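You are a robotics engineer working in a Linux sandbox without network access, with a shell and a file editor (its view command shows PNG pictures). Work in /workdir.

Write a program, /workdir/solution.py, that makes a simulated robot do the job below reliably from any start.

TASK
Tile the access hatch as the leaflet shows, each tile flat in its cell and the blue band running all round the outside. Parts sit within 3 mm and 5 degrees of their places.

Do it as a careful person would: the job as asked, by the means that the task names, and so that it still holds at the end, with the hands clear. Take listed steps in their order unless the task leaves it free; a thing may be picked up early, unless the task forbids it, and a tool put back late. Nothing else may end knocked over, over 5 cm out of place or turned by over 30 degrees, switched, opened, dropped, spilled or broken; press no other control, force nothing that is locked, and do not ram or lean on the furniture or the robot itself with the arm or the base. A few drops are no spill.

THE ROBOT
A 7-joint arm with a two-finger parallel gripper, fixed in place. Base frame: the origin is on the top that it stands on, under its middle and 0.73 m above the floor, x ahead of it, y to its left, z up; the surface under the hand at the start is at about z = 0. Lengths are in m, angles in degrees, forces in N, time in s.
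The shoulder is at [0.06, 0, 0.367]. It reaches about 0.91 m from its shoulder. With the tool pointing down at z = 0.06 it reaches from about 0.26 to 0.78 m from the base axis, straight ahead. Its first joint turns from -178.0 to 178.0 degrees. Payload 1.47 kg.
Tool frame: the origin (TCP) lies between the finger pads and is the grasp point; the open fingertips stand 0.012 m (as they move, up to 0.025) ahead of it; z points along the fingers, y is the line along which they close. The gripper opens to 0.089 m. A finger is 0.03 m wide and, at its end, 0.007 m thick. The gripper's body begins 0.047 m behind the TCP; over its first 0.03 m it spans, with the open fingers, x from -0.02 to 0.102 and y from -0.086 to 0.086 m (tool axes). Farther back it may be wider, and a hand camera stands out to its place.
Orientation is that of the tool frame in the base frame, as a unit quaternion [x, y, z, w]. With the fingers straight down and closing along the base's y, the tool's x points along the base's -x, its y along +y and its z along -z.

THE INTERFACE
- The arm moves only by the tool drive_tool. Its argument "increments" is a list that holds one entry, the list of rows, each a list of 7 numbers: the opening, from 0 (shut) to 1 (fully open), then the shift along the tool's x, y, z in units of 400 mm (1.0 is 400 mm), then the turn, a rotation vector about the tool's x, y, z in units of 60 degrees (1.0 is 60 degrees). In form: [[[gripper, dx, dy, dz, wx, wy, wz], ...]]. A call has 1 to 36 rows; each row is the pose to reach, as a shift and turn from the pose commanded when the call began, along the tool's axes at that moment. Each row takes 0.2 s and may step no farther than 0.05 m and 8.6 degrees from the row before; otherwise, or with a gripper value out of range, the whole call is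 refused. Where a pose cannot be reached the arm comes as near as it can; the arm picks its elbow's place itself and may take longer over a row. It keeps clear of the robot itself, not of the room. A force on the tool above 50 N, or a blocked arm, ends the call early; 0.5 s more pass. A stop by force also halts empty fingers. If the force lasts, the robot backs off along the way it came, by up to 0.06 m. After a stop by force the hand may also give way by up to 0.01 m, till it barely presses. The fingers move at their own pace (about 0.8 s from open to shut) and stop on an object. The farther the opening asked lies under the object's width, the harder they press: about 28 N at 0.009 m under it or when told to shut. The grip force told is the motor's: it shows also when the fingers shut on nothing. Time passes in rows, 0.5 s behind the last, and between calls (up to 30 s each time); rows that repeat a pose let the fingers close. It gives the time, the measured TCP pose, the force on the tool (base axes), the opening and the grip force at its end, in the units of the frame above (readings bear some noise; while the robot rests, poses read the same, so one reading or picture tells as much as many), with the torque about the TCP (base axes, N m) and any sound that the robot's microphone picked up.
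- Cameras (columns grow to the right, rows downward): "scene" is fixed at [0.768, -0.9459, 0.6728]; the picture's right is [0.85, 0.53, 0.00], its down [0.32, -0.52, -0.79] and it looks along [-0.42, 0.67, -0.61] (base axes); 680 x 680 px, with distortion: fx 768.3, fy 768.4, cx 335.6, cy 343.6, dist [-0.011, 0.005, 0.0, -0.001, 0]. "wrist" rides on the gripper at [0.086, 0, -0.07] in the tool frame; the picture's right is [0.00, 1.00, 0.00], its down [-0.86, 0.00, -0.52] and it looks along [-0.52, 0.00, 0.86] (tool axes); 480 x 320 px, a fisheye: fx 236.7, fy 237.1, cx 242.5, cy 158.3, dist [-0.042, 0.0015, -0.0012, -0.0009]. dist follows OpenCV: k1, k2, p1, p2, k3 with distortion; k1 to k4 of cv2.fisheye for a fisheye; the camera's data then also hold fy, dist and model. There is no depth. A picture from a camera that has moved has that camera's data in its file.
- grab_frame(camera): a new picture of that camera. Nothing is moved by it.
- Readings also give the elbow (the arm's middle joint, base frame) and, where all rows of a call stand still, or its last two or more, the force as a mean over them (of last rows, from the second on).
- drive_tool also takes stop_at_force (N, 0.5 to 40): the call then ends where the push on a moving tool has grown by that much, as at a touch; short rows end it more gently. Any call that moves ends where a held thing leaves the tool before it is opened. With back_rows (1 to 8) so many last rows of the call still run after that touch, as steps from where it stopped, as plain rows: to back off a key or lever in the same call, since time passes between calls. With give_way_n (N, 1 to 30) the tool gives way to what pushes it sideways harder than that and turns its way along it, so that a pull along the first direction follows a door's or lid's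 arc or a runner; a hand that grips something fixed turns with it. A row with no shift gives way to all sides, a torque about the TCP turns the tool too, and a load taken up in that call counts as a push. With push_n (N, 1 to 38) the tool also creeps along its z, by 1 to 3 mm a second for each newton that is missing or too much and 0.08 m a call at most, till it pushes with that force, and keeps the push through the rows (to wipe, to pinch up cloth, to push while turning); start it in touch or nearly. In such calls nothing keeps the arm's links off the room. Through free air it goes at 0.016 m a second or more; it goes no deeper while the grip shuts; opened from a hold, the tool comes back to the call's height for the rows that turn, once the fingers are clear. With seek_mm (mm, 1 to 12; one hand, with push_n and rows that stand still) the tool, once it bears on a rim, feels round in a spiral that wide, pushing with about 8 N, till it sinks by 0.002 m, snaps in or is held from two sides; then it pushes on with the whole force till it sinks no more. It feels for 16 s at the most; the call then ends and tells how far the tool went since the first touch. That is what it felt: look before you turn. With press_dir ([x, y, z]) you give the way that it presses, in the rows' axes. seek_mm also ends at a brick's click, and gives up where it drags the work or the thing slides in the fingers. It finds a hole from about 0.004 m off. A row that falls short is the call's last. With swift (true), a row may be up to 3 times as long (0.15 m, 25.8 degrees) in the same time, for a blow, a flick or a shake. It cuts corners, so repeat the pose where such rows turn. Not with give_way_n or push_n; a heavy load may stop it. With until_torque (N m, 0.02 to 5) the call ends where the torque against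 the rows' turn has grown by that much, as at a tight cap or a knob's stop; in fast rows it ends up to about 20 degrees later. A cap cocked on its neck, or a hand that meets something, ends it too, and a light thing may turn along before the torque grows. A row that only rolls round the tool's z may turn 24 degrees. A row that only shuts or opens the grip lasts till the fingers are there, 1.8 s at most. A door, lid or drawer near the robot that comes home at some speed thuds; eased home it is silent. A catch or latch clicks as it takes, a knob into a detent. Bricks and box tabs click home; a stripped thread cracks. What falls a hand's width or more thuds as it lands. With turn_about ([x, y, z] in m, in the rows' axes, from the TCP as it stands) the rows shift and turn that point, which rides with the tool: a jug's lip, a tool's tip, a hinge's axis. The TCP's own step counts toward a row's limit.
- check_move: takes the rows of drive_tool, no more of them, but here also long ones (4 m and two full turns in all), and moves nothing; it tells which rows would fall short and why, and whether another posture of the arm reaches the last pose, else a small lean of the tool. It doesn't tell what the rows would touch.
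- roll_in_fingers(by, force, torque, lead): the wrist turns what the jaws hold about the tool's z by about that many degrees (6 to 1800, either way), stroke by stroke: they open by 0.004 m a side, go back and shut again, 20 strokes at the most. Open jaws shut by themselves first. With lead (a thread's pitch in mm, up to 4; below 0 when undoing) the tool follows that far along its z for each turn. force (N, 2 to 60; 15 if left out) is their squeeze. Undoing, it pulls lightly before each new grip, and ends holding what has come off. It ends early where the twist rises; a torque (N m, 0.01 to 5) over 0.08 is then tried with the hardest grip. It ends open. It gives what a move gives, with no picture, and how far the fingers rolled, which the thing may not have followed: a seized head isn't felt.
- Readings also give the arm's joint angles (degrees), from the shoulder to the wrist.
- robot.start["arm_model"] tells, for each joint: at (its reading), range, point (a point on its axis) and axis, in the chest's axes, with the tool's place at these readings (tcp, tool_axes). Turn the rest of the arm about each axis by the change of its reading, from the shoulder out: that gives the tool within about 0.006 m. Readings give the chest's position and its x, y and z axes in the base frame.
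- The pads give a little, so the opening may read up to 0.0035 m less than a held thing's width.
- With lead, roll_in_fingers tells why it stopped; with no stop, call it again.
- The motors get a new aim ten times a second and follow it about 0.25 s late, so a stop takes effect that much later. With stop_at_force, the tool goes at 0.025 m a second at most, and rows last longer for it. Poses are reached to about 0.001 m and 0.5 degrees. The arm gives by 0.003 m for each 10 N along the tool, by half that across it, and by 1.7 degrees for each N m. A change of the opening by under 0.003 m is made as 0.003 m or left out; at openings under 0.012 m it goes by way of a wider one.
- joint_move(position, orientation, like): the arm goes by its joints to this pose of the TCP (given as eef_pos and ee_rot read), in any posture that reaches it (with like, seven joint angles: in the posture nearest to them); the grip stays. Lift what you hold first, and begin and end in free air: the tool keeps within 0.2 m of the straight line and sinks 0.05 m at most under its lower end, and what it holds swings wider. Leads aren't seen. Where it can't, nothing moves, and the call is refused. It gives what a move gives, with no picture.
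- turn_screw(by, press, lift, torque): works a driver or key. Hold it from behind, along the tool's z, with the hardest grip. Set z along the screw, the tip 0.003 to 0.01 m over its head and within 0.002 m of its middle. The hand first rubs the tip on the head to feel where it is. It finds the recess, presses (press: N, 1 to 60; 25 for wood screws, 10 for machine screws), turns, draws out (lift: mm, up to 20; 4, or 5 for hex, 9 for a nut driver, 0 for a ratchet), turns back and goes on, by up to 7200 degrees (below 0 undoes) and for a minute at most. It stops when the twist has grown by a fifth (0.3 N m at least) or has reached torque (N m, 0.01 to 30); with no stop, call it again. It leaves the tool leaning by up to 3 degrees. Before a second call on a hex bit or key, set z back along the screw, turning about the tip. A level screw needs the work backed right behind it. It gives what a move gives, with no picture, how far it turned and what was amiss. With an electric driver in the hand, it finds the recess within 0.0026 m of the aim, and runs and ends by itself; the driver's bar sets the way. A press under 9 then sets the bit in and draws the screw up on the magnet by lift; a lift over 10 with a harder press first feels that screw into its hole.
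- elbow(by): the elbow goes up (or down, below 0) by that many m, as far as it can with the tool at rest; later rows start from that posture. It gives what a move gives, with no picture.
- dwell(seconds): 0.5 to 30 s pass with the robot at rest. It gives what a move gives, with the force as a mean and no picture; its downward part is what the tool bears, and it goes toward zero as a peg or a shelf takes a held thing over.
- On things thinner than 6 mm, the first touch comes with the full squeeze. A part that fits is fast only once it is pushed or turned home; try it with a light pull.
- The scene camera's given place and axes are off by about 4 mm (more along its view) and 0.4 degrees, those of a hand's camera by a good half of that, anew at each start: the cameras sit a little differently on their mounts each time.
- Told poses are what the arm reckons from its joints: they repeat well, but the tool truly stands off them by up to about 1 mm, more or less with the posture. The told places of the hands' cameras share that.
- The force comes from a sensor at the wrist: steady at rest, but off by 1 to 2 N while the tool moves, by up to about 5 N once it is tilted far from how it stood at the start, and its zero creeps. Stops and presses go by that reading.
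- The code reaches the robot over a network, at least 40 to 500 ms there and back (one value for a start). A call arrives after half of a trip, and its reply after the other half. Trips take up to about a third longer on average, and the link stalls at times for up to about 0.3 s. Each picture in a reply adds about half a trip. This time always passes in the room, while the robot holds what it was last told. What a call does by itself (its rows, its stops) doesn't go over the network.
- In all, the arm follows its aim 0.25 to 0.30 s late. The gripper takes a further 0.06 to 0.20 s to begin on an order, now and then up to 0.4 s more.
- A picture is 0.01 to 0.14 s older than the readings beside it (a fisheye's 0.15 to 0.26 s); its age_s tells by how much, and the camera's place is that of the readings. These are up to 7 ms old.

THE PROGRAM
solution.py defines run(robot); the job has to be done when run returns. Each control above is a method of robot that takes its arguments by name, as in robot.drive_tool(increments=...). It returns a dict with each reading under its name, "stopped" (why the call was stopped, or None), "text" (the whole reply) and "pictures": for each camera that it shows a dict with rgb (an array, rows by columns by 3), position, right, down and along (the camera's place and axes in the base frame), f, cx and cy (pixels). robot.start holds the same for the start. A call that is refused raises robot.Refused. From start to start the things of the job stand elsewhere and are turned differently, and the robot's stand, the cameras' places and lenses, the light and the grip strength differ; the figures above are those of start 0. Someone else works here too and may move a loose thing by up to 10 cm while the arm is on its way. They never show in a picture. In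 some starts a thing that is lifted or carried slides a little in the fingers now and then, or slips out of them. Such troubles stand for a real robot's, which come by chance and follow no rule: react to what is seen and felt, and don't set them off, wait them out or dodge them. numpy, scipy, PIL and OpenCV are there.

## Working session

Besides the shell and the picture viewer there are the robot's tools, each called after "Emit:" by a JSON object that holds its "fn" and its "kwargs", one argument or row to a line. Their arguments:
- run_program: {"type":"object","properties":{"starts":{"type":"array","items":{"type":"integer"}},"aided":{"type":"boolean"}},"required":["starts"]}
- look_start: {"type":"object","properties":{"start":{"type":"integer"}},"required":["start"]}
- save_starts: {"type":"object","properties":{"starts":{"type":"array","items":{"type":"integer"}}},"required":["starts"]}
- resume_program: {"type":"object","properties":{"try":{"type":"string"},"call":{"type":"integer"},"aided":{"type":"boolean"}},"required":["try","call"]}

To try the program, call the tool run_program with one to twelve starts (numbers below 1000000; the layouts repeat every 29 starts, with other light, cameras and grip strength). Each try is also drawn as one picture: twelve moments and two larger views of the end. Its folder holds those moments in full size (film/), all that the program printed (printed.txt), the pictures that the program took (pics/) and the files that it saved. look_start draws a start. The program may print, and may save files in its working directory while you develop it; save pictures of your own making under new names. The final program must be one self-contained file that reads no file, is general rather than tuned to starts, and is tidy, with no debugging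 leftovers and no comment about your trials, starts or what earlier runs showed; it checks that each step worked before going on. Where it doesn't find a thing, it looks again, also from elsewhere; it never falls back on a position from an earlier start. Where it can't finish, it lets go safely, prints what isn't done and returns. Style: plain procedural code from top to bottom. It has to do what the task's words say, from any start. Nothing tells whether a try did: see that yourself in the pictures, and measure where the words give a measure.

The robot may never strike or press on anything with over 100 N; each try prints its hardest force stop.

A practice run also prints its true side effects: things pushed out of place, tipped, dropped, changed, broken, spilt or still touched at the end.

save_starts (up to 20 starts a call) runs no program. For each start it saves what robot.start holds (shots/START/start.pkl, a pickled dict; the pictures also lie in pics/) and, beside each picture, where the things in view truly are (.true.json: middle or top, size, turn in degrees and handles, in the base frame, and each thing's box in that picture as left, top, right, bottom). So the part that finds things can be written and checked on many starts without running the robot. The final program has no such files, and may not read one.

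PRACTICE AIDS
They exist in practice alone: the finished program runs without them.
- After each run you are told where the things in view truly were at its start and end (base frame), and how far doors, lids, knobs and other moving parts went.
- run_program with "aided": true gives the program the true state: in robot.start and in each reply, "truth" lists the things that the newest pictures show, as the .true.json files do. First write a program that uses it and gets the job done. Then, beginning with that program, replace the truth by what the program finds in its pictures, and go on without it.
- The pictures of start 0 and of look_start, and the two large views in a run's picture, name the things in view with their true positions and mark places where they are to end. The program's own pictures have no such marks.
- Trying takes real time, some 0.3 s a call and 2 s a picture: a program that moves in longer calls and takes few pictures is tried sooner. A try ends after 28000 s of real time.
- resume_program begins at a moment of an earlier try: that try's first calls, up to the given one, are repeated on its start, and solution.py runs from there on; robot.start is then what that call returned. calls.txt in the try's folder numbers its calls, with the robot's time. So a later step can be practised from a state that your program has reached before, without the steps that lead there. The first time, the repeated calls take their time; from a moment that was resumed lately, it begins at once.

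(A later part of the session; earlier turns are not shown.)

```bash
cd /workdir; cat dev/p3_arm.py dev/p4_kit.py
```

```text
# ---------------------------------------------------------------- moving the arm

def tip_reach(opening):
    """How far the fingertips stand ahead of the TCP: they swing forward on links as they shut."""
    return np.sqrt(0.055 ** 2 - (opening / 2 - 0.009) ** 2) - 0.0299


def bearing(frame):
    return np.degrees(np.arctan2(frame[1, 3] - SHOULDER[1], frame[0, 3] - SHOULDER[0]))


def twist(tool):
    """About what the last joint reads at this pose."""
    return wrapped(bearing(tool) - heading(tool))


def stretch(tool):
    """How far the elbow has to hold the wrist from the shoulder."""
    arm = tool[:3, 3] - WRIST_BACK * tool[:3, 2] - SHOULDER
    along = arm @ tool[:3, 2]
    return np.hypot(along, np.sqrt(arm @ arm - along ** 2) - WRIST_ASIDE)


def reachable(tool):
    return STRETCH_LIMITS[0] < stretch(tool) < STRETCH_LIMITS[1] and abs(twist(tool)) < MAX_TWIST


def strain(tool):
    """A cost for a pose: the arm is surest upright, with its joints far from their ends."""
    beyond = abs(stretch(tool) - np.clip(stretch(tool), *STRETCH_EASY))
    return tilt(tool) / 8 + (twist(tool) / 120) ** 2 + beyond / (5 * MM)


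def note(job, reply):
    job.tool = pose(*reply["eef_pos"])
    job.tool[:3, :3] = Rotation.from_quat(reply["ee_rot"]).as_matrix()
    job.width, job.elbow = reply["grip_width"], np.array(reply["elbow"])


def holding(job):
    return job.opening == SQUEEZE and abs(job.width - TILE) < 4 * MM


def line(start, goal, step=0.035, turn=7.5):
    """The poses of a straight move that eases in and out and turns the way the wrist has room to."""
    shift = goal[:3, 3] - start[:3, 3]
    swing = wrapped(bearing(goal) - bearing(start)) - (twist(goal) - twist(start))
    rest = np.radians(turn_between(pose(yaw=swing) @ start, goal))
    count = max(np.linalg.norm(shift) / step, (abs(swing) + np.degrees(np.linalg.norm(rest))) / turn)
    speeds = np.convolve(np.ones(int(count) + 1), np.ones(3))
    return [nudged(start, np.r_[share * shift, 0, 0, share * np.radians(swing)])
            @ nudged(np.eye(4), np.r_[0, 0, 0, share * rest]) for share in np.cumsum(speeds) / speeds.sum()]


def rows_for(job, path):
    rows, turn = [], np.zeros(3)
    for frame in path:
        last, turn = turn, turn_between(job.aim, frame)
        if np.linalg.norm(turn - last) > 180:
            turn *= 1 - 360 / np.linalg.norm(turn)
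        rows.append(np.r_[job.opening / FULL_OPENING, relative(job.aim, frame)[:3, 3] / 0.4, turn / 60].tolist())
    return [rows]


def follow(job, path, **options):
    """Drive along the poses; True if the tool got to their end.  job.aim is the commanded pose."""
    for first in range(0, len(path), 36):
        part = path[first:first + 36]
        reply = job.robot.drive_tool(increments=rows_for(job, part), **options)
        note(job, reply)
        job.aim = part[-1]
        if reply["stopped"]:
            job.aim = min(part, key=lambda frame: np.linalg.norm(frame[:3, 3] - job.tool[:3, 3]))
            job.aim = raised(job.aim, job.tool[2, 3] - job.aim[2, 3])
        shift, turn = relative(job.aim, job.tool)[:3, 3], turn_between(job.aim, job.tool)
        error = max(np.linalg.norm(shift) / MM, np.linalg.norm(turn) * 2)
        if error > 1.6:
            job.aim = job.tool
        if reply["stopped"] or error > 5:
            return False
    return True


def glide(job, goal):
    """A short straight move that ends with the arm at rest."""
    return follow(job, line(job.aim, goal, 0.012) + [goal])


def creep(job, goal, step):
    """A slow move that ends at a light touch; True if it met nothing."""
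    return follow(job, line(job.aim, goal, step, 2), stop_at_force=TOUCH)


def set_fingers(job, opening):
    job.opening = opening
    follow(job, [job.aim] * 2)


def swing_over(job, place):
    """Go high over a place by the joints, into the posture with the elbow up."""
    tools = [pose(*place[:2, 3], HIGH, heading(place) + side) @ DOWN for side in (90, -90)]
    tool = min(tools, key=lambda t: abs(twist(t)))
    try:
        note(job, job.robot.joint_move(
            position=tool[:3, 3].tolist(), orientation=Rotation.from_matrix(tool[:3, :3]).as_quat().tolist(),
            like=[float(bearing(tool)), 0, 0, 120, 0, 60, float(twist(tool))]))
    except job.robot.Refused:
        return False
    job.aim = tool
    return follow(job, [tool] * 2)


# ---------------------------------------------------------------- room for the hand

def hand_points(opening):
    """Points on the hand's underside, as the fingers sweep between this opening and a tile's width."""
    across = np.linspace(-0.5, 0.5, 9) * FINGER_WIDTH
    tips = lattice(across, np.linspace(TILE / 2, opening / 2 + FINGER_THICK, 5), [tip_reach(TILE)])
    finger = np.vstack([tips, lattice(across[::2], [opening / 2 + 0.016], [0])])
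    body = [lattice(np.linspace(back, 0.11, 7), np.linspace(-0.086, 0.086, 7), [height])
            for back, height in ((-0.02, -0.045), (-0.045, -0.08), (-0.05, -0.13))]
    return np.vstack([finger, finger * [1, -1, 1], *body])


def headroom(job, tool, opening, but=None):
    """How far the hand, at this pose in the hatch's frame, could sink before it touches the kit."""
    points = carry(tool, hand_points(opening))
    x, y, z = points.T
    outside = np.maximum(np.abs(x) - RIM_X, np.abs(y) - RIM_Y)
    depth = np.select([outside < -4 * MM, outside < 3 * MM, outside < LUG + MM, (np.abs(x) < BOARD_X) & (y > -BOARD_Y)],
                      [RIB_DEPTH, RIM_DEPTH, REST_DEPTH, BOARD_DEPTH], FACE_HEIGHT)
    if np.any((np.abs(x) < LEAFLET_HALF + 0.015) & (y > LEAFLET_FOOT - 0.012 + LEAFLET_SLOPE * (z + BOARD_DEPTH))):
        return -HIGH
    blocks = [(raised(rest, -THICK), REST) for rest in job.rests]
    blocks += [(tile.frame, TILE) for tile in job.tiles if tile is not but]
    room = np.min(z + depth)
    for frame, size in blocks:
        if apart(frame, tool) < 0.19:
            local = (points - frame[:3, 3]) @ frame[:3, :3]
            room = local[np.abs(local[:, :2]).max(1) < size / 2 + MM, 2].min(initial=room)
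    return room


def route(job, goal, then=()):
    """A clear way to a pose that the arm can go on from, or None.  It turns over the hatch if need be."""
    if not reachable(goal):
        return None
    hub = carry(job.hatch, np.array([0, -PITCH, 0]))
    by_hub = [pose(*(hub - frame[:3, 3])[:2]) @ frame for frame in (job.aim, goal)]
    least = min(5 * MM, headroom(job, relative(job.hatch, job.aim), job.opening))
    for stops in ([job.aim, goal], [job.aim, *by_hub, goal]):
        path = [frame for leg in zip(stops, stops[1:]) for frame in line(*leg)]
        if all(headroom(job, relative(job.hatch, frame), job.opening) > least - MM for frame in path):
            sparse = path[::-(len(path) // 30 + 2)][::-1] + list(then)
            if "fall short" not in job.robot.check_move(increments=rows_for(job, sparse))["text"]:
                return path + [goal] * 2
    return None


def travel(job, goal, then=()):
    """Go to a pose through free air; False if there is no way there."""
    path = route(job, goal, then)
    if path is None:
        return False
    if not follow(job, path):
        raise Mishap("a tile slipped out" if job.opening == SQUEEZE and not holding(job) else "the arm was stopped")
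    # Near the base the arm may swing its elbow aside, and it doesn't bring it back up by itself.
    if abs((job.elbow - SHOULDER) @ pose(yaw=bearing(goal))[:3, 1]) > 0.13 and stretch(goal) > 0.25:
        job.robot.elbow(by=0.3)
        follow(job, [goal] * 2)
    return True


# ---------------------------------------------------------------- keeping track of the kit
# job.tiles lists the tiles that lie about, with poses in the hatch's frame.  An exact one was
# measured from close by and lies flat; it then serves as a landmark.

def new_tile(kind, frame):
    return SimpleNamespace(kind=kind, frame=frame, exact=False, nudges=0)


def forget(job, tile):
    job.tiles = [other for other in job.tiles if other is not tile]


def top_of(frame):
    return carry(frame, TILE_BODY)[:, 2].max()


def over_hatch(frame):
    return (np.abs(frame[:2, 3]) < np.array([RIM_X, RIM_Y]) + TILE / 2).all()


def places_in(cell):
    """The poses in which a tile is right for this cell."""
    column, row, kind, turn = cell
    return [pose(column * PITCH, row * PITCH, 0, turn + more) for more in ALIKE_TURNS[kind]]


def lies_near(tile, cell, shift, turn):
    return tile.kind == cell[2] and any(
        apart(tile.frame, place) < shift and abs(wrapped(heading(tile.frame) - heading(place))) < turn
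        for place in places_in(cell))


def seated(tile, cell):
    return tile.exact and lies_near(tile, cell, 2.8 * MM, 4)


def empty_cells(job):
    return [cell for cell in PATTERN if not any(seated(tile, cell) for tile in job.tiles)]


def loose_tiles(job):
    return [tile for tile in job.tiles if not any(seated(tile, cell) for cell in PATTERN)]


def astray(tile):
    """True for a loose tile that is not known to lie flat on a rest."""
    return tile.frame[2, 3] != ON_REST


def same_tile(tile, other):
    return tile.kind == other.kind and np.linalg.norm(tile.frame[:3, 3] - other.frame[:3, 3]) < 6 * MM


def look(job):
    view = make_view(job.robot.grab_frame(camera="wrist")["pictures"]["wrist"], job.mount)
    hide_hand(view, job.tool, job.width)
    return view


def fit_kit(job, view, guess, doubt, landmarks):
    """Fit the hatch by the bare stretches of its rim and by some tiles."""
    clear = view.clear.copy()
    for tile in job.tiles:
        hide(view, clear, carry(guess @ tile.frame, TILE_BODY))
    bare = sample(clear, project(view, carry(guess, RIM.points)), cv2.INTER_NEAREST)[0] > 0
    parts = [(RIM.points[bare], RIM.normals[bare], RIM.change[bare], RIM.width[bare])]
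    for tile in landmarks:
        model = MODELS[tile.kind]
        parts.append((carry(tile.frame, model.points), model.normals @ tile.frame[:3, :3].T, model.change, model.width))
    points, normals, change, width = (np.concatenate(part) for part in zip(*parts))
    if len(points) < 30:
        return SimpleNamespace(frame=guess, match=0.0)
    return fit(view, SimpleNamespace(points=points, normals=normals, change=change, width=width), guess, doubt)


def hatch_in(job, view, near):
    """The hatch's pose as this picture shows it around a place, or None if it isn't where it was."""
    landmarks = [tile for tile in job.tiles if tile.exact and apart(tile.frame, near) < 0.14]
    found = fit_kit(job, view, job.hatch, spread(1.2, 0.6, 0.3, 0.15), landmarks)
    return found.frame if found.match > 0.55 and apart(found.frame, job.hatch) < 3 * MM else None


def follow_hatch(job, view):
    """The hatch's pose as this picture shows it, or None.  job.hatch follows if the board was moved."""
    landmarks = [tile for tile in job.tiles if tile.exact and over_hatch(tile.frame)]
    found = fit_kit(job, view, job.hatch, spread(8 if not landmarks else 3, 3, 1.5, 0.3), landmarks)
    if found.match < 0.75:
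        guesses = [guess @ pose(yaw=180) if guess[:3, 0] @ job.hatch[:3, 0] < 0 else guess
                   for guess in search_hatch(view, job.hatch, 0.32)]
        fits = [fit_kit(job, view, guess, spread(4, 2, 1.5, 0.3), landmarks) for guess in guesses]
        found = max(fits + [found], key=lambda f: f.match)
        if found.match < 0.75:
            return None
    if apart(found.frame, job.hatch) > 1.5 * MM or abs(heading(relative(job.hatch, found.frame))) > 0.5:
        job.hatch = levelled(found.frame, job.hatch[2, 3])
    return found.frame


def still_there(view, hatch, tile):
    found = fit_tile(view, tile.kind, hatch @ tile.frame, spread(1.5, 1, 1.5, 1))
    return found is not None and min(found.match, found.likeness) > 0.76 and apart(found.frame, hatch @ tile.frame) < 3 * MM


def missing(tiles, kind):
    return sum(tile.kind == kind for tile in tiles) < KINDS.count(kind)


def completed(tiles, spares):
    """The tiles, with those of the spares added whose kind is still short."""
    tiles = tiles.copy()
    for tile in spares:
        if missing(tiles, tile.kind):
            tiles.append(tile)
    return tiles


def survey(job):
    """Look round till all the tiles are accounted for; gives the pictures that it took."""
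    views, sightings, unmoved, unseen = [], [], [], job.tiles
    for stand in SURVEY_STANDS:
        if not travel(job, job.hatch @ pose(*stand) @ DOWN):
            continue
        view = look(job)
        hatch = follow_hatch(job, view)
        if hatch is None:
            continue
        views.append(view)
        unmoved += [tile for tile in unseen if still_there(view, hatch, tile)]
        unseen = [tile for tile in unseen if all(tile is not other for other in unmoved)]
        sightings += [(found.distance, new_tile(found.kind, relative(hatch, found.frame)))
                      for found in search_tiles(view, hatch, 0.46)]
        tiles = unmoved.copy()
        for _, tile in sorted(sightings, key=lambda s: s[0]):
            if missing(tiles, tile.kind) and all(apart(tile.frame, other.frame) > 0.025 for other in tiles):
                tiles.append(tile)
        laid = [tile for tile in unseen if any(seated(tile, cell) for cell in PATTERN)]
        covered = [tile for tile in laid if any(apart(tile.frame, other.frame) < 0.05 for other in tiles)]
        if len(views) > 1 and len(completed(tiles, covered)) == len(PATTERN):
            break
    if not views:
        raise Stuck("the hatch is out of sight")
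    job.tiles = completed(tiles, covered + [tile for tile in laid if all(tile is not other for other in covered)])
    return views


def look_again(job, find, offsets):
    """What `find` gives from a picture here or, as glare may hide a glaze, from a little aside."""
    start = job.aim
    found = find(look(job))
    for offset in offsets:
        if found is None and travel(job, start @ offset):
            found = find(look(job))
    return found


def examine(job, tile):
    """Measure a tile from close by; gives its pose in the base frame."""
    def find(view):
        guess = job.hatch @ tile.frame
        found = fit_tile(view, tile.kind, guess, spread(3.5, 2, 3, 3))
        if found is None or found.match < 0.85:
            near = [f for f in search_tiles(view, levelled(guess, guess[2, 3]), 0.09)
                    if f.kind == tile.kind and apart(f.frame, guess) < 0.03]
            found = max(near, key=lambda f: f.match, default=found)
        if found is None:
            return None
        hatch = hatch_in(job, view, tile.frame) if over_hatch(tile.frame) else job.hatch
        if hatch is None:
            return None
        tile.frame, tile.exact = relative(hatch, found.frame), False
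        for level in [0] if over_hatch(tile.frame) else [ON_REST, ON_BOARD]:
            if tilt(tile.frame) < 2.5 and -2.5 * MM < tile.frame[2, 3] - level < 1.3 * MM:
                flat = fit(view, MODELS[tile.kind], hatch @ levelled(tile.frame, level), spread(1, 0.01, 1, 0.01))
                tile.frame, tile.exact = levelled(relative(hatch, flat.frame), level), True
        return hatch @ tile.frame

    tile.exact = False
    frame = look_again(job, find, [pose(-0.05, 0, -0.02), pose(0, 0.06, -0.03), pose(0, -0.06, -0.03)])
    if frame is None:
        forget(job, tile)
        raise Mishap("a tile is not where it was")
    job.tiles = [other for other in job.tiles if other is tile or not same_tile(other, tile)]
    return frame


# ---------------------------------------------------------------- getting ready

def find_hatch(job):
    """Find the hatch and stand over it: first where the scene camera sees it, else by a sweep."""
    glide(job, raised(job.aim, max(HIGH - job.tool[2, 3], 0)))
    sweep = [pose(0, 0, 0, turn) @ pose(0.45, 0, FACE_HEIGHT) for turn in (0, -45, 45, -90, 90, -135, 135)]
    scene = make_view(job.robot.start["pictures"]["scene"])
    for place in [spot_hatch(scene, pose(0.3, 0, FACE_HEIGHT), 0.8)] + sweep:
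        for _ in range(3):
            if place is None or not swing_over(job, place):
                break
            place = spot_hatch(look(job), levelled(job.tool, FACE_HEIGHT), 0.45)
            if place is not None and apart(place, job.tool) < 0.05:
                job.hatch = place
                return
    raise Stuck("the hatch was not found")


def face_leaflet(job):
    """Turn the hatch's frame so that y points to the leaflet, which stands on the side free of tiles."""
    if sum(tile.frame[1, 3] for tile in job.tiles) > 0:
        job.hatch = job.hatch @ pose(yaw=180)
        for tile in job.tiles:
            tile.frame = pose(yaw=180) @ tile.frame


def feel_height(job):
    """Set the hatch's height by a touch of the shut fingers on the floor of a cell."""
    for column in (0, -1, 1, -2, 2):
        tips = job.hatch @ pose(column * PITCH, 0, -THICK, 90) @ DOWN @ pose(z=-tip_reach(0))
        clear = all(apart(job.hatch @ tile.frame, tips) > 0.06 for tile in job.tiles)
        if not clear or not travel(job, raised(tips, 0.04)):
            continue
        set_fingers(job, 0)
        touched = creep(job, raised(tips, 8 * MM), 4 * MM) and not creep(job, raised(tips, -8 * MM), 0.5 * MM)
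        rise = job.tool[2, 3] - tips[2, 3]
        glide(job, raised(tips, 0.04))
        set_fingers(job, GAPE)
        if touched and abs(rise) < 7 * MM:
            job.hatch = raised(job.hatch, rise)
            return
    raise Stuck("the floor of the hatch was not felt")


def calibrate(job, views):
    """Solve for the camera's mount and the places of the hatch and the resting tiles, all together."""
    tiles = [tile for tile in job.tiles if tilt(tile.frame) < 4 and abs(tile.frame[2, 3] - ON_REST) < 4 * MM]
    models = [RIM] + [MODELS[tile.kind] for tile in tiles]
    places = [pose()] + [levelled(tile.frame, ON_REST) for tile in tiles]
    hatches = [(view, follow_hatch(job, view)) for view in views]
    guesses = [(view, [hatch @ place for place in places]) for view, hatch in hatches if hatch is not None]
    frames = [job.hatch @ place for place in places]

    def shifted(values):
        for view in views:
            set_mount(view, values[:6] * MM)
        return [nudged(frame, np.array([x, y, 0, 0, 0, turn]) * MM)
                for frame, (x, y, turn) in zip(frames, values[6:].reshape(-1, 3))]

    def errors(values):
        moved = shifted(values)
        return np.concatenate([misfit(edges, moved[index]) * edges.weight for index, edges in fits] + [values / 20])

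    for doubt in (spread(3.5, 2, 2, 0.5), spread(1.5, 1, 0.5, 0.2)):
        fits = [(index, fit(view, models[index], guess, doubt))
                for view, seen_at in guesses for index, guess in enumerate(seen_at)
                if np.linalg.norm(guess[:3, 3] - view.origin) < 0.42]
        fits = [(index, found.edges) for index, found in fits if found.match > 0.8 and found.seen > 0.5]
        if sum(index == 0 for index, _ in fits) < 3:
            raise Stuck("the hatch was not seen well enough to set the camera by")
        start = np.r_[job.mount / MM, np.zeros(3 * len(frames))]
        values = least_squares(errors, start, loss="soft_l1", f_scale=0.5, max_nfev=12).x
        job.mount, frames = values[:6] * MM, shifted(values)
        guesses = [(view, frames) for view in views]
    job.hatch = frames[0]
    for index, tile in enumerate(tiles, 1):
        sightings = sum(seen == index for seen, _ in fits)
        if sightings:
            tile.frame, tile.exact = levelled(relative(job.hatch, frames[index]), ON_REST), sightings > 2


def get_ready(job):
    find_hatch(job)
    views = survey(job)
    face_leaflet(job)
    for stand in CLOSE_STANDS:
        if travel(job, job.hatch @ pose(*stand) @ DOWN):
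            views.append(look(job))
    feel_height(job)
    calibrate(job, views)
```

```bash
cd /workdir; cat dev/p5_job.py; cat dev/build.sh; cat dev/devlog.py
```

```text
# ---------------------------------------------------------------- choosing a grip

def grip_pose(turn, lean=0, slide=0.0):
    """The tool's pose in a tile's frame, with the middle of the fingertips level with its face."""
    return pose(yaw=turn) @ pose(slide) @ DOWN @ pose(pitch=lean) @ pose(z=-tip_reach(TILE))


def hover(job, frame, grip):
    """The tool's pose, in the base frame, with a tile lifted from its place to the height for carrying."""
    return job.hatch @ raised(frame, max(CARRY_GAP - carry(frame, TILE_BODY)[:, 2].min(), 0.025)) @ grip


def in_reach(job, frame, grip):
    return reachable(job.hatch @ frame @ grip) and reachable(hover(job, frame, grip))


def depth_for(job, frame, grip, but):
    """How deep the open fingers can reach down a tile's sides without touching anything else."""
    return DEEP + min(0, headroom(job, frame @ raised(grip, -DEEP), GAPE, but))


def shallowness(depth):
    return ((DEEP - depth) / (3 * MM)) ** 3


def grips_on(job, frame, but=None, slides=(0,)):
    """The grips that the arm can take on a tile in this pose, as (cost, grip, depth)."""
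    for turn, lean, slide in product((0, 90, 180, 270), LEANS, slides):
        grip = grip_pose(turn, lean, slide)
        if in_reach(job, frame, grip) and (depth := depth_for(job, frame, grip, but)) >= BAREST:
            cost = abs(lean) / 10 + abs(slide) / (6 * MM) + shallowness(depth)
            yield cost + strain(job.hatch @ frame @ grip), grip, depth


def direct_grips(job, frame, cell, but=None):
    """Those of the grips with which the tile can go straight into the cell."""
    for (cost, grip, depth), place in product(grips_on(job, frame, but), places_in(cell)):
        if tilt(grip) < 15 and in_reach(job, place, grip):
            room = headroom(job, place @ grip, RELEASE, but)
            deepest = min(depth, max(room + DROP, SHALLOW))
            if deepest >= SHALLOW and deepest - room < MAX_DROP:
                yield cost + strain(job.hatch @ place @ grip) + shallowness(min(room + DROP, depth)) / 3, grip, deepest


def free_rests(job):
    return [rest for rest in job.rests if all(apart(rest, tile.frame) > 0.075 for tile in job.tiles)]


# ---------------------------------------------------------------- handling a tile

def take(job, tile, grip, depth):
    """Look at the tile under the hand, pinch it and lift it; False if that has to be planned anew."""
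    expected, was_astray = tile.frame, astray(tile)
    frame = examine(job, tile)
    depth = min(depth, depth_for(job, tile.frame, grip, tile))
    moved = np.abs(carry(tile.frame, TILE_BODY) - carry(expected, TILE_BODY)).max() > 5 * MM
    if moved or astray(tile) != was_astray or any(seated(tile, cell) for cell in PATTERN):
        return False
    job.failed.append(tile.frame @ grip)
    if depth < BAREST:
        return False
    forget(job, tile)
    tool = frame @ raised(grip, -depth)
    if not glide(job, raised(tool, 0.012)) or not creep(job, tool, 1.5 * MM):
        raise Mishap("something is in the fingers' way")
    set_fingers(job, SQUEEZE)
    if not holding(job):
        raise Mishap("the fingers missed a tile")
    tile.grip = relative(frame, job.tool)
    if not glide(job, hover(job, tile.frame, tile.grip)) or not holding(job):
        raise Mishap("a tile slipped out")
    job.failed.clear()
    return True


def carry_to(job, tile, place):
    """Bring the held tile over a place; False if the arm cannot set it down there with this grip."""
    return in_reach(job, place, tile.grip) and travel(
        job, hover(job, place, tile.grip), then=[job.hatch @ place @ tile.grip])


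def release(job, tile, place):
    """Open the fingers a little, lift them off, and see how the tile lies."""
    set_fingers(job, RELEASE)
    glide(job, hover(job, place, tile.grip))
    set_fingers(job, GAPE)
    tile.frame, tile.nudges = place, 0
    job.tiles.append(tile)
    examine(job, tile)


def line_up(job, tile, place):
    """Measure the held tile in the fingers, and the hatch under it; gives the hatch's pose."""
    def find(view):
        for slid in (pose(), pose(0.007), pose(-0.007), pose(pitch=12), pose(pitch=-12), pose(z=-0.006)):
            guess = job.tool @ np.linalg.inv(tile.grip) @ slid
            found = fit_tile(view, tile.kind, guess, spread(2.5, 2.5, 2, 4))
            if found is not None and found.match > 0.8:
                tile.grip = relative(found.frame, job.tool)
                hide(view, view.clear, carry(found.frame, TILE_BODY))
                return hatch_in(job, view, place)
        return None

    hatch = look_again(job, find, [pose(z=-0.012, pitch=15), pose(z=-0.005, yaw=35), pose(z=-0.005, yaw=-35)])
    if hatch is None:
        raise Mishap("the held tile could not be lined up with its cell")
    return hatch


def lay(job, tile, cell):
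    """Lower the held tile into its cell and let it go; False if it cannot go in with this grip."""
    def drop_at(place):
        return max(0.0, -headroom(job, place @ tile.grip, RELEASE))

    places = sorted(places_in(cell), key=lambda p: drop_at(p) / MM + abs(twist(job.hatch @ p @ tile.grip)) / 100)
    place = next((p for p in places if drop_at(p) < MAX_DROP + 1.5 * MM and carry_to(job, tile, p)), None)
    if place is None:
        return False
    # A cell at the rim has more play on that side than towards its ribs.
    place = pose(int(cell[0] / 2) * 0.4 * MM, cell[1] * 0.4 * MM) @ place
    for tries_left in (2, 1, 0):
        tool = line_up(job, tile, place) @ place @ tile.grip
        if drop_at(place) > MAX_DROP + 1.5 * MM or not reachable(tool):
            return False
        if np.linalg.norm(turn_between(job.aim, tool)) > 3:
            glide(job, hover(job, place, tile.grip))
        for height, step in ((13, 3), (6, 1.5), (-2.5, 0.5)):
            if not creep(job, raised(tool, height * MM), step * MM):
                break
        above = job.tool[2, 3] - tool[2, 3]
        if not holding(job) or above < drop_at(place) + 1.2 * MM or (tries_left == 0 and above < 6 * MM):
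            release(job, tile, place)
            return True
        if not glide(job, hover(job, place, tile.grip)):
            raise Mishap("a tile slipped out")
    return False


def park(job, tile):
    """Put the held tile on a free rest, turned so that a new grip can take it straight to its cell."""
    cell = next(cell for cell in empty_cells(job) if cell[2] == tile.kind)
    options = []
    for rest in sorted(free_rests(job), key=lambda r: apart(r, pose()))[:5]:
        for turn in (0, 90, 180, 270):
            place = pose(*rest[:3, 3], turn)
            tool = job.hatch @ place @ tile.grip
            if in_reach(job, place, tile.grip) and headroom(job, place @ tile.grip, GAPE) > 0:
                cost = min((grip[0] for grip in direct_grips(job, place, cell)), default=50)
                options.append((cost + 5 * apart(tool, job.tool) + abs(twist(tool) - twist(job.tool)) / 200, place))
    place = next((p for _, p in sorted(options, key=lambda o: o[0]) if carry_to(job, tile, p)), None)
    if place is None:
        raise Mishap("no rest is free")
    tool = job.hatch @ place @ tile.grip
    if creep(job, raised(tool, 6 * MM), 3 * MM):
        creep(job, raised(tool, -9 * MM), 0.7 * MM)
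    release(job, tile, place)


def square_up(job, tile, middle):
    """Shut the fingers round a cell, just over the laid faces, to push a tile off the ribs into it."""
    miss_x, miss_y = np.abs(relative(middle, tile.frame)[:2, 3])
    turns = (0, 180) if (miss_y > miss_x) != (tile.nudges == 2) else (90, 270)
    tile.nudges += 1
    for grip in (raised(grip_pose(turn), 1.2 * MM) for turn in turns):
        if headroom(job, middle @ grip, FULL_OPENING, tile) > 0 and travel(job, raised(job.hatch @ middle @ grip, 0.03)):
            tool = examine(job, tile) @ relative(tile.frame, middle) @ grip
            if tile.exact:
                return
            set_fingers(job, FULL_OPENING)
            if creep(job, raised(tool, 5 * MM), 3 * MM) and creep(job, tool, MM):
                set_fingers(job, TILE)
            set_fingers(job, GAPE)
            glide(job, raised(tool, 0.03))
            examine(job, tile)
            return


def let_go(job):
    """Set down what is held, right where it is, and lift the open fingers clear."""
    if holding(job):
        creep(job, raised(job.aim, -0.055), 1.5 * MM)
        set_fingers(job, RELEASE)
    glide(job, raised(job.aim, max(FACE_HEIGHT + 0.055 - job.tool[2, 3], 0)))
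    set_fingers(job, GAPE)


# ---------------------------------------------------------------- the job

def approach(job, options):
    """Bring the hand over the cheapest of these (cost, tile, grip, ...) that it can get to, or give None."""
    def cost(option):
        tool = option[1].frame @ option[2]
        return option[0] + 3 * sum(np.abs(relative(tool, other) - np.eye(4)).max() < 0.05
                                   and apart(tool, other) < 5 * MM for other in job.failed)

    for _, tile, grip, depth, direct in sorted(options, key=cost):
        if travel(job, hover(job, tile.frame, grip), then=[job.hatch @ tile.frame @ raised(grip, -depth)]):
            return tile, grip, depth, direct
    return None


def do_next(job):
    """One step: seat a tile that sits on the ribs, else clear a stray one, else fill the next cell."""
    cell, loose = empty_cells(job)[0], loose_tiles(job)
    middle = places_in(cell)[0]
    for tile in loose:
        if not astray(tile) and all(apart(tile.frame, rest) > 0.06 for rest in job.rests):
            job.rests.append(tile.frame)
        if tile.nudges < 4 and lies_near(tile, cell, 9 * MM, 10):
            return square_up(job, tile, middle)
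    choice = approach(job, [(cost - top_of(tile.frame) / MM, tile, grip, depth, False)
                            for tile in loose if astray(tile)
                            for cost, grip, depth in grips_on(job, tile.frame, tile, SLIDES)])
    if choice is None and all(apart(tile.frame, middle) > 0.07 for tile in loose):
        options = []
        for tile in (tile for tile in loose if tile.kind == cell[2]):
            far = 5 * apart(tile.frame, middle)
            options += [(far + cost, tile, *grip, True) for cost, *grip in direct_grips(job, tile.frame, cell, tile)]
            options += [(far + cost + 8, tile, *grip, False) for cost, *grip in grips_on(job, tile.frame, tile)]
        choice = approach(job, options)
    if choice is None:
        raise Mishap("no tile for the next step can be taken")
    tile, grip, depth, direct = choice
    if take(job, tile, grip, depth) and not (direct and lay(job, tile, cell)):
        park(job, tile)
        if direct or len(job.tiles) < len(PATTERN):
            survey(job)
    return None


def tile_hatch(job):
    """Fill the cells in their order, then look the whole hatch over."""
    least, steps, mishaps = len(PATTERN), 0, 0
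    while empty_cells(job):
        try:
            do_next(job)
            if not empty_cells(job):
                survey(job)
        except Mishap as mishap:
            mishaps += 1
            print(f"Looking round again: {mishap}.")
            let_go(job)
            survey(job)
        steps += 1
        if len(empty_cells(job)) < least:
            least, steps, mishaps = len(empty_cells(job)), 0, 0
        if steps > 35 or mishaps > 10:
            raise Stuck("the next cell cannot be filled")


def run(robot):
    job = SimpleNamespace(robot=robot, opening=GAPE, mount=np.zeros(6), hatch=None, tiles=[], rests=[], failed=[])
    note(job, robot.start)
    job.aim = job.tool
    try:
        get_ready(job)
        tile_hatch(job)
        print("All fifteen tiles lie in their cells.")
    except (Stuck, Mishap, robot.Refused) as trouble:
        print(f"Not finished: {trouble}. Cells not done (column, row): {[cell[:2] for cell in empty_cells(job)]}")
        let_go(job)
    glide(job, raised(job.aim, max(FACE_HEIGHT + 0.18 - job.tool[2, 3], 0)))
#!/bin/bash
cd /workdir/dev
cat p1_head.py p2_vision.py p3_arm.py p4_kit.py p5_job.py > sol.py
if [ "$1" = final ]; then cp sol.py ../solution.py; else cat sol.py devlog.py $2 > ../solution.py; fi
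python -c "import ast;ast.parse(open('/workdir/solution.py').read())"; wc -l sol.py


# ================= DEV LOGGING (not part of the final program)
import pickle as _pk, time as _time, traceback as _tb
np.set_printoptions(precision=2, suppress=True, linewidth=200)
_L = {'f': None, 'job': None, 't': 0, 'n': 0, 'truth': None, 'calls': 0}
def _log(*a):
    if _L['f'] is None: _L['f'] = open('log.txt', 'w')
    print(f"[{_L['calls']:4d} {_L['t']:6.1f}]", *a, file=_L['f'], flush=True)
def _p(f):
    return 'None' if f is None else '(%.1f %.1f %.1f | %.1f t%.1f)' % (*f[:3, 3] * 1e3, heading(f), tilt(f))
def _d(a, b):
    return '%s %s' % ((b[:3, 3] - a[:3, 3]) * 1e3, np.degrees(Rotation.from_matrix(b[:3, :3] @ a[:3, :3].T).as_rotvec()))
class _Robot:
    def __init__(s, r): s.r = r; s.start = r.start; s.Refused = r.Refused
    def __getattr__(s, name):
        def call(**kw):
            _L['calls'] += 1
            try: out = getattr(s.r, name)(**kw)
            except s.r.Refused as e:
                _log('REFUSED', name, e); raise
            _L['t'] = out.get('t', _L['t']) or _L['t']
            if out.get('truth'): _L['truth'] = out['truth']
            if name == 'check_move':
                if 'every row' not in out['text']: _log('  check:', out['text'][:200])
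            elif name == 'grab_frame':
                _L['n'] = _L['calls']; j = _L['job']
                _pk.dump(dict(pic=out['pictures'][kw['camera']], tool=j.tool, width=j.width, mount=j.mount, hatch=j.hatch, tiles=[dict(vars(t)) for t in j.tiles], truth=out.get('truth')), open('v%04d.pkl' % _L['calls'], 'wb'))
            else:
                _L['last'] = out
                if name == 'elbow': _log('  ELBOW', out['joint angles'], out['text'][:150].replace('\n', ' '))
                if out['stopped'] and 'as much as was asked' not in out['stopped']: _log('  STOPPED', out['stopped'][:200])
                snd = [l for l in out['text'].split('\n') if 'sound' in l.lower() or 'heard' in l.lower()]
                if snd: _log('  SOUND', snd)
            return out
        return call
def _wrap(name, show):
    inner = globals()[name]
    def outer(*a, **k):
        t0 = _time.process_time()
        try: r = inner(*a, **k)
        except Exception as e:
            _log(name, 'RAISED', repr(e)); raise
        s = show(r, *a, **k)
        if s: _log(name, s, 'cpu %.1f' % (_time.process_time() - t0) if _time.process_time() - t0 > 1 else '')
        return r
    globals()[name] = outer
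def _note(r, job, reply): _L['job'] = job
_wrap('note', _note)
_wrap('spot_hatch', lambda r, *a: _p(r))
_wrap('follow_hatch', lambda r, job, v: _p(r))
_wrap('search_tiles', lambda r, *a: str(len(r)))
_wrap('survey', lambda r, job: f'{len(r)} views ' + ' '.join(t.kind[0] + ('!' if t.exact else '') + _p(t.frame) for t in job.tiles))
_wrap('feel_height', lambda r, job: _p(job.hatch))
_wrap('calibrate', lambda r, job, v: f'{job.mount*1e3} {_p(job.hatch)} ' + ' '.join(t.kind[0] + ('!' if t.exact else '') + _p(t.frame) for t in job.tiles))
_wrap('fit_kit', lambda r, job, v, g, d, l: f'   match {r.match:.2f} marks {len(l)} ' + _d(g, r.frame))
_wrap('fit_tile', lambda r, v, k, g, d: None if d[0] > 0.0039 or d[0] < 0.0016 else ('   None' if r is None else f'   {k} match {r.match:.2f} like {r.likeness:.2f} seen {r.seen:.2f} ' + _d(g, r.frame)))
_wrap('examine', lambda r, job, t: f'{t.kind} {_p(t.frame)} exact {t.exact}' + (' off %s' % (wrapped(t.frame[:2, 3] * 1e3, PITCH * 1e3)) if over_hatch(t.frame) else ''))
_wrap('take', lambda r, job, t, g, depth: f'{r} {t.kind} turn {heading(g):.0f} lean {np.degrees(np.arcsin(g[2,0])):.0f} slide {np.linalg.norm((g@pose(z=tip_reach(TILE)))[:2,3])*1e3:.0f} str {stretch(job.tool):.3f} depth {depth*1e3:.1f} w {job.width*1e3:.1f} F {_L["last"]["grasp_force"]} q {_L["last"]["joint angles"]}')
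_wrap('line_up', lambda r, job, t, p: 'tips in tile ' + _p(t.grip @ pose(z=tip_reach(TILE))))
_wrap('creep', lambda r, job, g, s: None if r and s > 0.002 else f'   {r} err ' + _d(g, job.tool) + f' F {_L["last"]["ft_force"]}')
_wrap('lay', lambda r, job, t, c: f'{r} {c} ' + ('SEATED' if r and seated(t, c) else 'NOT SEATED') + '\n')
_wrap('park', lambda r, job, t: 'done\n')
_wrap('square_up', lambda r, job, t, m: f'{t.nudges} {_p(t.frame)}\n')
_wrap('let_go', lambda r, job: 'done')
_wrap('route', lambda r, job, g, then=(): 'NONE ' + _p(relative(job.hatch, g)) if r is None else None)
_wrap('follow', lambda r, job, p, **k: None if r or k else 'FAILED ' + _d(p[-1], job.tool) + str(_L['last']['joint angles']))
_run = run
def run(robot):
    try: _run(_Robot(robot))
    except Exception: _log(_tb.format_exc()); raise
    _log('cpu total', _time.process_time())
```

```bash
cd /workdir; grep -v "fit_kit\|fit_tile\|search_tiles\|follow_hatch\|creep" runs/015_start8/log.txt | cut -c1-260 | sed -n 1,140p
```

```text
[   1    3.2] spot_hatch (461.2 -230.2 29.0 | 134.9 t0.0) cpu 1.3
[   4   10.9] spot_hatch (457.4 -214.7 29.0 | 135.0 t0.0) 
[  19   51.5] survey 5 views f(214.6 104.6 -1.0 | -0.1 t0.3) c(-214.3 104.6 -1.9 | 87.8 t0.4) b(214.4 19.9 -0.5 | -179.9 t0.3) f(-214.3 19.7 -1.5 | -2.2 t1.0) c(214.3 -64.7 -1.0 | 89.9 t0.4) b(299.8 104.7 -1.2 | 88.5 t0.8) c(-299.3 104.4 -2.0 | -88.2 t0.5) b(2
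[  22   58.3]   ELBOW [-29.8, 16.9, 1.1, 132.7, -0.5, 30.3, -73.0] t: 58.3 eef_pos: [0.4567, -0.2159, 0.1294] ee_rot: [0.925, 0.381, 0.001, 0.0] ft_force: [0.0, -0.8, 0.5] moment: [0.12, -0.01, 0.0] grip_width: 0.0621
[  30   68.4] route NONE (-60.0 -50.0 100.0 | 180.0 t0.0) 
[  37   88.7] feel_height (456.9 -215.7 29.1 | -45.1 t0.0) 
[  37   88.7] calibrate [ 2.63  1.38 -0.86 -1.92 -1.15  2.79] (459.5 -217.8 29.1 | -44.9 t0.0) f!(-214.9 -104.8 -1.0 | 179.9 t0.0) c!(214.6 -104.6 -1.0 | -92.2 t0.0) b!(-214.8 -20.1 -1.0 | 0.1 t0.0) f!(214.6 -19.8 -1.0 | 177.9 t0.0) c!(-214.8 64.7 -1.0 | -89.9
[  40   99.8] examine corner (-215.3 65.0 -1.0 | -89.9 t0.0) exact True 
[  44  108.3] take True corner turn 0 lean 0 slide 0 str 0.222 depth 6.0 w 52.0 F 27.6 q [29.1, 10.7, -25.2, 162.6, 29.2, 8.8, 110.2] 
[  46  112.3]   STOPPED stopped in row 16: the held thing left the tool; the commanded pose is now the measured one
[  46  112.3] follow FAILED [ 0.25 -0.54  0.  ] [-0.22 -0.11 -0.03][-4.6, 17.7, -8.9, 148.2, 10.9, 14.2, 21.2] 
[  46  112.3] lay RAISED Mishap('a tile slipped out')
[  48  115.5] let_go done 
[  54  129.3] survey 2 views f!(-214.9 -104.8 -1.0 | 179.9 t0.0) b!(-214.8 -20.1 -1.0 | 0.1 t0.0) f!(214.6 -19.8 -1.0 | 177.9 t0.0) b(-299.9 -104.9 -1.0 | -91.5 t0.0) c(299.6 -104.6 -1.0 | 91.7 t0.0) b!(-299.8 -20.0 -1.0 | 89.9 t0.0) b!(299.5 -19.8 -1.0 | -178
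[  57  136.1] examine corner (-106.5 43.5 3.8 | -0.2 t0.1) exact False off [  3.86 -11.72] 
[  61  144.4] take True corner turn 0 lean 0 slide 0 str 0.300 depth 7.2 w 52.0 F 27.5 q [-13.6, 16.9, -3.3, 148.5, 3.4, 14.7, 25.3] 
[  69  157.3] examine corner (-213.5 64.7 -1.0 | -0.0 t0.0) exact True 
[  69  157.3] park done
 
[  72  159.6] examine corner (-213.3 64.6 -1.0 | -0.0 t0.0) exact True 
[  76  167.6] take True corner turn 0 lean 0 slide 0 str 0.225 depth 6.0 w 52.0 F 28.0 q [-0.4, 9.3, -3.2, 163.4, 2.4, 7.3, 39.0] 
[  79  170.1] line_up tips in tile (1.8 -0.1 -5.4 | 0.0 t0.6) 
[  86  182.3] examine corner (-110.3 55.1 0.0 | 0.2 t0.0) exact True off [ 0.07 -0.14] 
[  86  182.3] lay True (-2, 1, 'corner', 0) SEATED
 
[  89  186.6] examine corner (214.6 -105.2 -1.0 | -92.3 t0.0) exact True 
[  93  195.1] take True corner turn 90 lean 0 slide 0 str 0.578 depth 6.0 w 52.0 F 27.9 q [-38.6, 55.5, -6.0, 76.7, 6.9, 48.2, 0.7] 
[  96  198.0] line_up tips in tile (0.0 0.3 -5.7 | 90.1 t0.1) 
[ 103  210.6] examine corner (111.0 55.7 0.0 | -89.6 t0.0) exact True off [0.6  0.49] 
[ 103  210.6] lay True (2, 1, 'corner', -90) SEATED
 
[ 106  214.7] examine border (-214.9 -20.6 -1.0 | 0.2 t0.0) exact True 
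[ 110  222.8] take True border turn 0 lean 0 slide 0 str 0.177 depth 6.0 w 52.0 F 27.7 q [-10.4, 3.8, -6.5, 172.6, 7.4, 3.9, 20.4] 
[ 113  225.9] line_up tips in tile (-0.2 -0.3 -5.8 | 0.4 t0.7) 
[ 120  237.6] examine border (-0.2 55.7 0.0 | 0.7 t0.0) exact True off [-0.2   0.49] 
[ 120  237.6] lay True (0, 1, 'border', 0) SEATED
 
[ 123  242.3] examine border (-300.1 64.7 -1.0 | -87.2 t0.0) exact True 
[ 127  250.4]   STOPPED stopped in row 6: the held thing left the tool; the commanded pose is now the measured one
[ 127  250.4] follow FAILED [-1.1 -0.4  0.1] [0.1  0.05 0.  ][38.9, 3.1, -21.5, 174.0, 24.6, 3.3, 124.7] 
[ 127  250.4] take RAISED Mishap('a tile slipped out')
[ 129  253.4] let_go done 
[ 132  261.2]   ELBOW [91.0, -14.4, -118.7, 129.2, -17.8, 45.4, -60.8] t: 261.2 eef_pos: [0.4584, -0.2184, 0.2084] ee_rot: [0.924, 0.383, -0.001, -0.002] ft_force: [-0.8, -0.3, -0.1] moment: [0.05, -0.12, 0.01] grip_width
[ 137  272.0] survey 2 views f!(-214.9 -104.8 -1.0 | 179.9 t0.0) f!(214.6 -19.8 -1.0 | 177.9 t0.0) b(-299.9 -104.9 -1.0 | -91.5 t0.0) c(299.6 -104.6 -1.0 | 91.7 t0.0) b!(-299.8 -20.0 -1.0 | 89.9 t0.0) b!(299.5 -19.8 -1.0 | -178.1 t0.0) b!(214.7 64.9 -1.0 | -17
[ 141  284.9] examine border (-299.3 65.0 -1.0 | -87.2 t0.0) exact True 
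[ 141  284.9] take False border turn -90 lean 0 slide 0 str 0.169 depth 9.0 w 62.1 F 0.0 q [143.3, -1.2, -135.9, 174.3, -5.0, 5.2, -124.8] 
[ 142  284.9]   check: would fall short: row 17 (row 17: joint 3, 7 at its end (1 is at the shoulder); short by 0.016 m and 0.0 degrees; another posture of the arm reaches the last pose)
[ 142  284.9] route NONE (-299.3 65.0 48.4 | -87.2 t0.0) 
[ 145  289.8] examine border (0.1 -160.0 -1.0 | 179.2 t0.0) exact True 
[ 149  298.2] take True border turn -90 lean 0 slide 0 str 0.364 depth 4.2 w 52.0 F 28.2 q [103.5, -26.9, -155.7, 134.1, -27.8, 23.5, -72.9] 
[ 152  304.8] line_up tips in tile (0.9 -2.1 -4.1 | -90.2 t0.2) 
[ 159  315.7] examine border (-55.0 55.9 0.0 | -0.0 t0.0) exact True off [0.24 0.7 ] 
[ 159  315.7] lay True (-1, 1, 'border', 0) SEATED
 
[ 160  315.7]   check: would fall short: row 6 (row 6: joint 3, 7 at its end (1 is at the shoulder); short by 0.015 m and 0.0 degrees; another posture of the arm reaches the last pose)
[ 161  315.7]   check: would fall short: row 12 (row 12: joint 3, 7 at its end (1 is at the shoulder); short by 0.015 m and 0.0 degrees; another posture of the arm reaches the last pose)
[ 161  315.7] route NONE (-299.3 65.0 48.4 | -87.2 t0.0) 
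[ 165  330.0] examine border (-298.7 65.2 -1.0 | -87.3 t0.0) exact True 
[ 169  338.3] take True border turn -90 lean 0 slide 0 str 0.169 depth 4.2 w 52.0 F 27.9 q [90.7, -36.3, -104.8, 165.9, -85.2, 35.1, -71.2] 
[ 173  351.8] line_up tips in tile (0.8 -0.9 -4.8 | -90.0 t0.2) 
[ 180  362.8] examine border (55.3 55.2 0.0 | 0.4 t0.0) exact True off [0.14 0.03] 
[ 180  362.8] lay True (1, 1, 'border', 0) SEATED
 
[ 183  367.6] examine border (215.2 64.7 -1.0 | -178.0 t0.0) exact True 
[ 187  375.9] take True border turn 180 lean 0 slide 0 str 0.606 depth 6.0 w 52.0 F 27.4 q [130.5, -68.3, -142.7, 63.3, -40.5, 60.4, 32.1] 
[ 190  380.2] line_up tips in tile (-1.1 -0.5 -4.8 | 180.0 t0.3) 
[ 197  392.8] examine border (-111.1 0.0 0.0 | 89.8 t0.0) exact True off [-0.71  0.04] 
[ 197  392.8] lay True (-2, 0, 'border', 90) SEATED
 
[ 200  397.7] examine border (299.8 -20.9 -1.0 | -178.2 t0.0) exact True 
[ 204  405.8] take True border turn 180 lean 10 slide 0 str 0.625 depth 4.2 w 52.0 F 27.5 q [126.5, -74.9, -143.0, 51.5, -44.9, 54.7, 23.7] 
[ 207  411.8]   ELBOW [135.1, -39.5, -169.2, 108.0, 5.6, 31.3, -86.2] t: 411.8 eef_pos: [0.5348, -0.2994, 0.0745] ee_rot: [0.921, 0.381, 0.081, -0.031] ft_force: [-0.4, -0.3, -0.4] moment: [0.06, -0.07, 0.01] grip_width:
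[ 209  412.9] line_up tips in tile (0.9 0.3 -3.0 | 179.9 t10.1) 
[ 216  425.1] examine border (110.9 -0.2 0.0 | -90.0 t0.0) exact True off [ 0.5  -0.16] 
[ 216  425.1] lay True (2, 0, 'border', -90) SEATED
 
[ 219  430.0] examine star (84.6 -160.4 -1.0 | 177.5 t0.0) exact True 
[ 223  438.2] take True star turn 180 lean 0 slide 0 str 0.448 depth 8.0 w 52.0 F 27.8 q [106.6, -38.6, -155.3, 114.6, -29.0, 32.7, 18.9] 
[ 225  440.2]   STOPPED stopped in row 6: the held thing left the tool; the commanded pose is now the measured one
[ 225  440.2] follow FAILED [ -35.86 -110.78   -0.5 ] [ -0.08  -0.13 -59.54][105.3, -36.6, -149.0, 121.5, -36.8, 31.0, -1.7] 
[ 225  440.2] lay RAISED Mishap('a tile slipped out')
[ 227  443.4] let_go done 
[ 233  456.4] survey 2 views f!(-214.9 -104.8 -1.0 | 179.9 t0.0) f!(214.6 -19.8 -1.0 | 177.9 t0.0) b(-299.9 -104.9 -1.0 | -91.5 t0.0) c(299.6 -104.6 -1.0 | 91.7 t0.0) b!(-299.8 -20.0 -1.0 | 89.9 t0.0) b(299.5 64.9 -1.0 | 178.1 t0.0) c!(-110.3 55.1 0.0 | 0.2 t0
[ 236  462.3] examine star (68.3 -125.6 -4.0 | 14.6 t9.0) exact False 
[ 240  470.6]   STOPPED stopped in row 5: the held thing left the tool; the commanded pose is now the measured one
[ 240  470.6] follow FAILED [ 0.2   0.1  -1.72] [ 0.1   0.06 -0.01][109.1, -37.0, -151.4, 118.1, -47.4, 35.7, 113.5] 
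[ 240  470.6] take RAISED Mishap('a tile slipped out')
[ 242  473.8] let_go done 
[ 245  481.8]   ELBOW [90.9, -14.8, -118.3, 129.0, -18.4, 45.4, -60.3] t: 481.8 eef_pos: [0.4601, -0.2182, 0.2089] ee_rot: [0.923, 0.384, 0.0, 0.0] ft_force: [-0.4, 0.1, 0.4] moment: [0.0, -0.06, -0.01] grip_width: 0.0621
[ 250  492.9] survey 2 views f!(-214.9 -104.8 -1.0 | 179.9 t0.0) f!(214.6 -19.8 -1.0 | 177.9 t0.0) b(-299.9 -104.9 -1.0 | -91.5 t0.0) c(299.6 -104.6 -1.0 | 91.7 t0.0) b!(-299.8 -20.0 -1.0 | 89.9 t0.0) b(299.5 64.9 -1.0 | 178.1 t0.0) c!(-110.3 55.1 0.0 | 0.2 t0
[ 253  498.6] examine star (67.7 -126.1 -3.7 | 13.8 t9.1) exact False 
[ 257  507.1] take True star turn -90 lean -10 slide 0 str 0.432 depth 9.0 w 52.0 F 28.2 q [107.8, -36.3, -153.7, 118.5, -28.1, 31.5, 95.5] 
[ 265  520.7] examine star (84.4 -159.6 -1.0 | -0.5 t0.0) exact True 
[ 265  520.7] park done
 
[ 268  525.6] examine star (84.6 -159.9 -1.0 | -0.4 t0.0) exact True 
[ 272  533.8] take True star turn 0 lean 0 slide 0 str 0.451 depth 8.0 w 52.0 F 27.7 q [92.7, -45.2, -139.5, 112.3, -45.7, 40.1, 27.5] 
[ 275  539.6]   ELBOW [130.9, -28.5, -161.5, 130.3, -22.2, 24.1, -57.0] t: 539.6 eef_pos: [0.4603, -0.2171, 0.0703] ee_rot: [0.925, 0.381, -0.002, 0.001] ft_force: [0.2, 0.1, -0.3] moment: [-0.01, 0.01, 0.0] grip_width: 0.
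[ 277  540.7] line_up tips in tile (0.3 -0.6 -6.9 | -0.0 t0.3) 
[ 284  553.3] examine star (0.4 0.5 0.0 | 90.2 t0.0) exact True off [0.35 0.5 ] 
[ 284  553.3] lay True (0, 0, 'star', 0) SEATED
 
[ 287  558.0] examine flower (214.7 -20.6 -1.0 | 177.9 t0.0) exact True 
[ 291  565.8]   STOPPED stopped in row 5: the held thing left the tool; the commanded pose is now the measured one
[ 291  565.8] follow FAILED [1.  0.1 0.1] [-0.05 -0.11 -0.  ][126.6, -61.2, -152.6, 71.6, -29.7, 54.4, 26.2] 
[ 291  565.8] take RAISED Mishap('a tile slipped out')
[ 293  569.1] let_go done 
[ 299  583.2] survey 2 views f!(-214.9 -104.8 -1.0 | 179.9 t0.0) b(-299.9 -104.9 -1.0 | -91.5 t0.0) c(299.6 -104.6 -1.0 | 91.7 t0.0) b!(-299.8 -20.0 -1.0 | 89.9 t0.0) b(299.5 64.9 -1.0 | 178.1 t0.0) c!(-110.3 55.1 0.0 | 0.2 t0.0) c!(111.0 55.7 0.0 | -89.6 t0.0
[ 302  592.7] examine flower (215.3 -19.5 -1.0 | -1.9 t0.0) exact True 
[ 302  592.7] take False flower turn 90 lean 0 slide 0 str 0.581 depth 9.0 w 62.1 F 0.1 q [112.8, -69.8, -127.9, 72.6, -56.1, 62.5, -53.3] 
[ 305  597.4] examine flower (-215.2 -105.5 -1.0 | 179.9 t0.0) exact True 
[ 309  606.4] take True flower turn 180 lean 0 slide 0 str 0.154 depth 4.2 w 52.0 F 27.8 q [49.7, -14.7, -109.9, 170.2, -72.3, 14.4, 56.0] 
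[ 312  610.8]   ELBOW [119.8, -24.1, -151.0, 140.6, -33.2, 21.1, 43.2] t: 610.8 eef_pos: [0.4223, -0.1789, 0.0735] ee_rot: [0.924, -0.384, 0.002, 0.0] ft_force: [-0.6, 0.3, -0.3] moment: [-0.04, -0.11, 0.0] grip_width: 0.
[ 314  611.9] line_up tips in tile (-1.2 -0.0 -4.0 | 179.8 t0.2) 
[ 321  622.7] examine flower (-55.1 0.3 0.0 | -179.8 t0.0) exact True off [0.05 0.3 ] 
[ 321  622.7] lay True (-1, 0, 'flower', 0) SEATED
 
[ 324  626.4] examine flower (215.0 -19.5 -1.0 | -1.8 t0.0) exact True 
[ 328  634.6] take True flower turn 0 lean 0 slide 0 str 0.588 depth 4.2 w 52.0 F 27.5 q [126.8, -60.9, -153.0, 72.2, -29.5, 53.6, 25.8] 
[ 331  637.3] line_up tips in tile (0.8 -0.2 -3.6 | -0.3 t0.2) 
[ 338  648.2] examine flower (56.0 0.4 0.0 | 0.0 t0.0) exact True off [0.83 0.44] 
[ 338  648.2] lay True (1, 0, 'flower', 0) SEATED
 
[ 341  652.8] examine corner (-84.7 -160.1 -1.0 | 91.1 t0.0) exact True 
[ 345  661.0] take True corner turn 0 lean 0 slide 0 str 0.284 depth 6.0 w 52.0 F 28.2 q [75.2, -24.9, -134.3, 148.0, -51.9, 22.3, -58.1] 
[ 348  663.6] line_up tips in tile (1.4 -0.4 -5.5 | 0.1 t0.2) 
[ 355  675.8] examine corner (-110.5 -54.8 0.0 | 90.0 t0.0) exact True off [-0.06  0.37] 
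[ 355  675.8] lay True (-2, -1, 'corner', 90) SEATED
 
[ 358  680.6] examine corner (299.8 -105.3 -1.0 | 91.9 t0.0) exact True 
[ 362  689.0] take True corner turn -90 lean 10 slide 0 str 0.620 depth 4.2 w 52.0 F 27.6 q [122.8, -70.5, -153.0, 55.9, -32.5, 49.8, 13.4] 
[ 364  691.0]   STOPPED stopped in row 6: the held thing left the tool; the commanded pose is now the measured one
[ 364  691.0] follow FAILED [  62.01 -100.11    1.2 ] [ -0.15  -0.21 -54.05][110.3, -59.4, -144.4, 83.9, -38.1, 40.3, -13.6] 
[ 364  691.0] lay RAISED Mishap('a tile slipped out')
[ 366  693.8] let_go done 
[ 372  707.1] survey 2 views b(-299.9 -104.9 -1.0 | -91.5 t0.0) b!(-299.8 -20.0 -1.0 | 89.9 t0.0) b(299.5 64.9 -1.0 | 178.1 t0.0) c!(-110.3 55.1 0.0 | 0.2 t0.0) c!(111.0 55.7 0.0 | -89.6 t0.0) b!(-0.2 55.7 0.0 | 0.7 t0.0) b!(-55.0 55.9 0.0 | -0.0 t0.0) b!(55.3
[ 375  714.8] examine corner (258.3 -90.1 -1.0 | 108.0 t0.0) exact True 
[ 375  714.8] take False corner turn -90 lean 0 slide 10 str 0.611 depth 9.0 w 62.1 F 0.0 q [115.2, -71.3, -136.3, 60.1, -46.6, 64.5, 3.8] 
[ 378  717.0] examine corner (258.1 -90.3 -1.0 | 107.9 t0.0) exact True 
[ 382  725.2] take True corner turn -90 lean 0 slide 0 str 0.622 depth 6.0 w 52.0 F 27.9 q [117.8, -74.7, -136.0, 53.6, -47.0, 66.4, 2.7] 
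```

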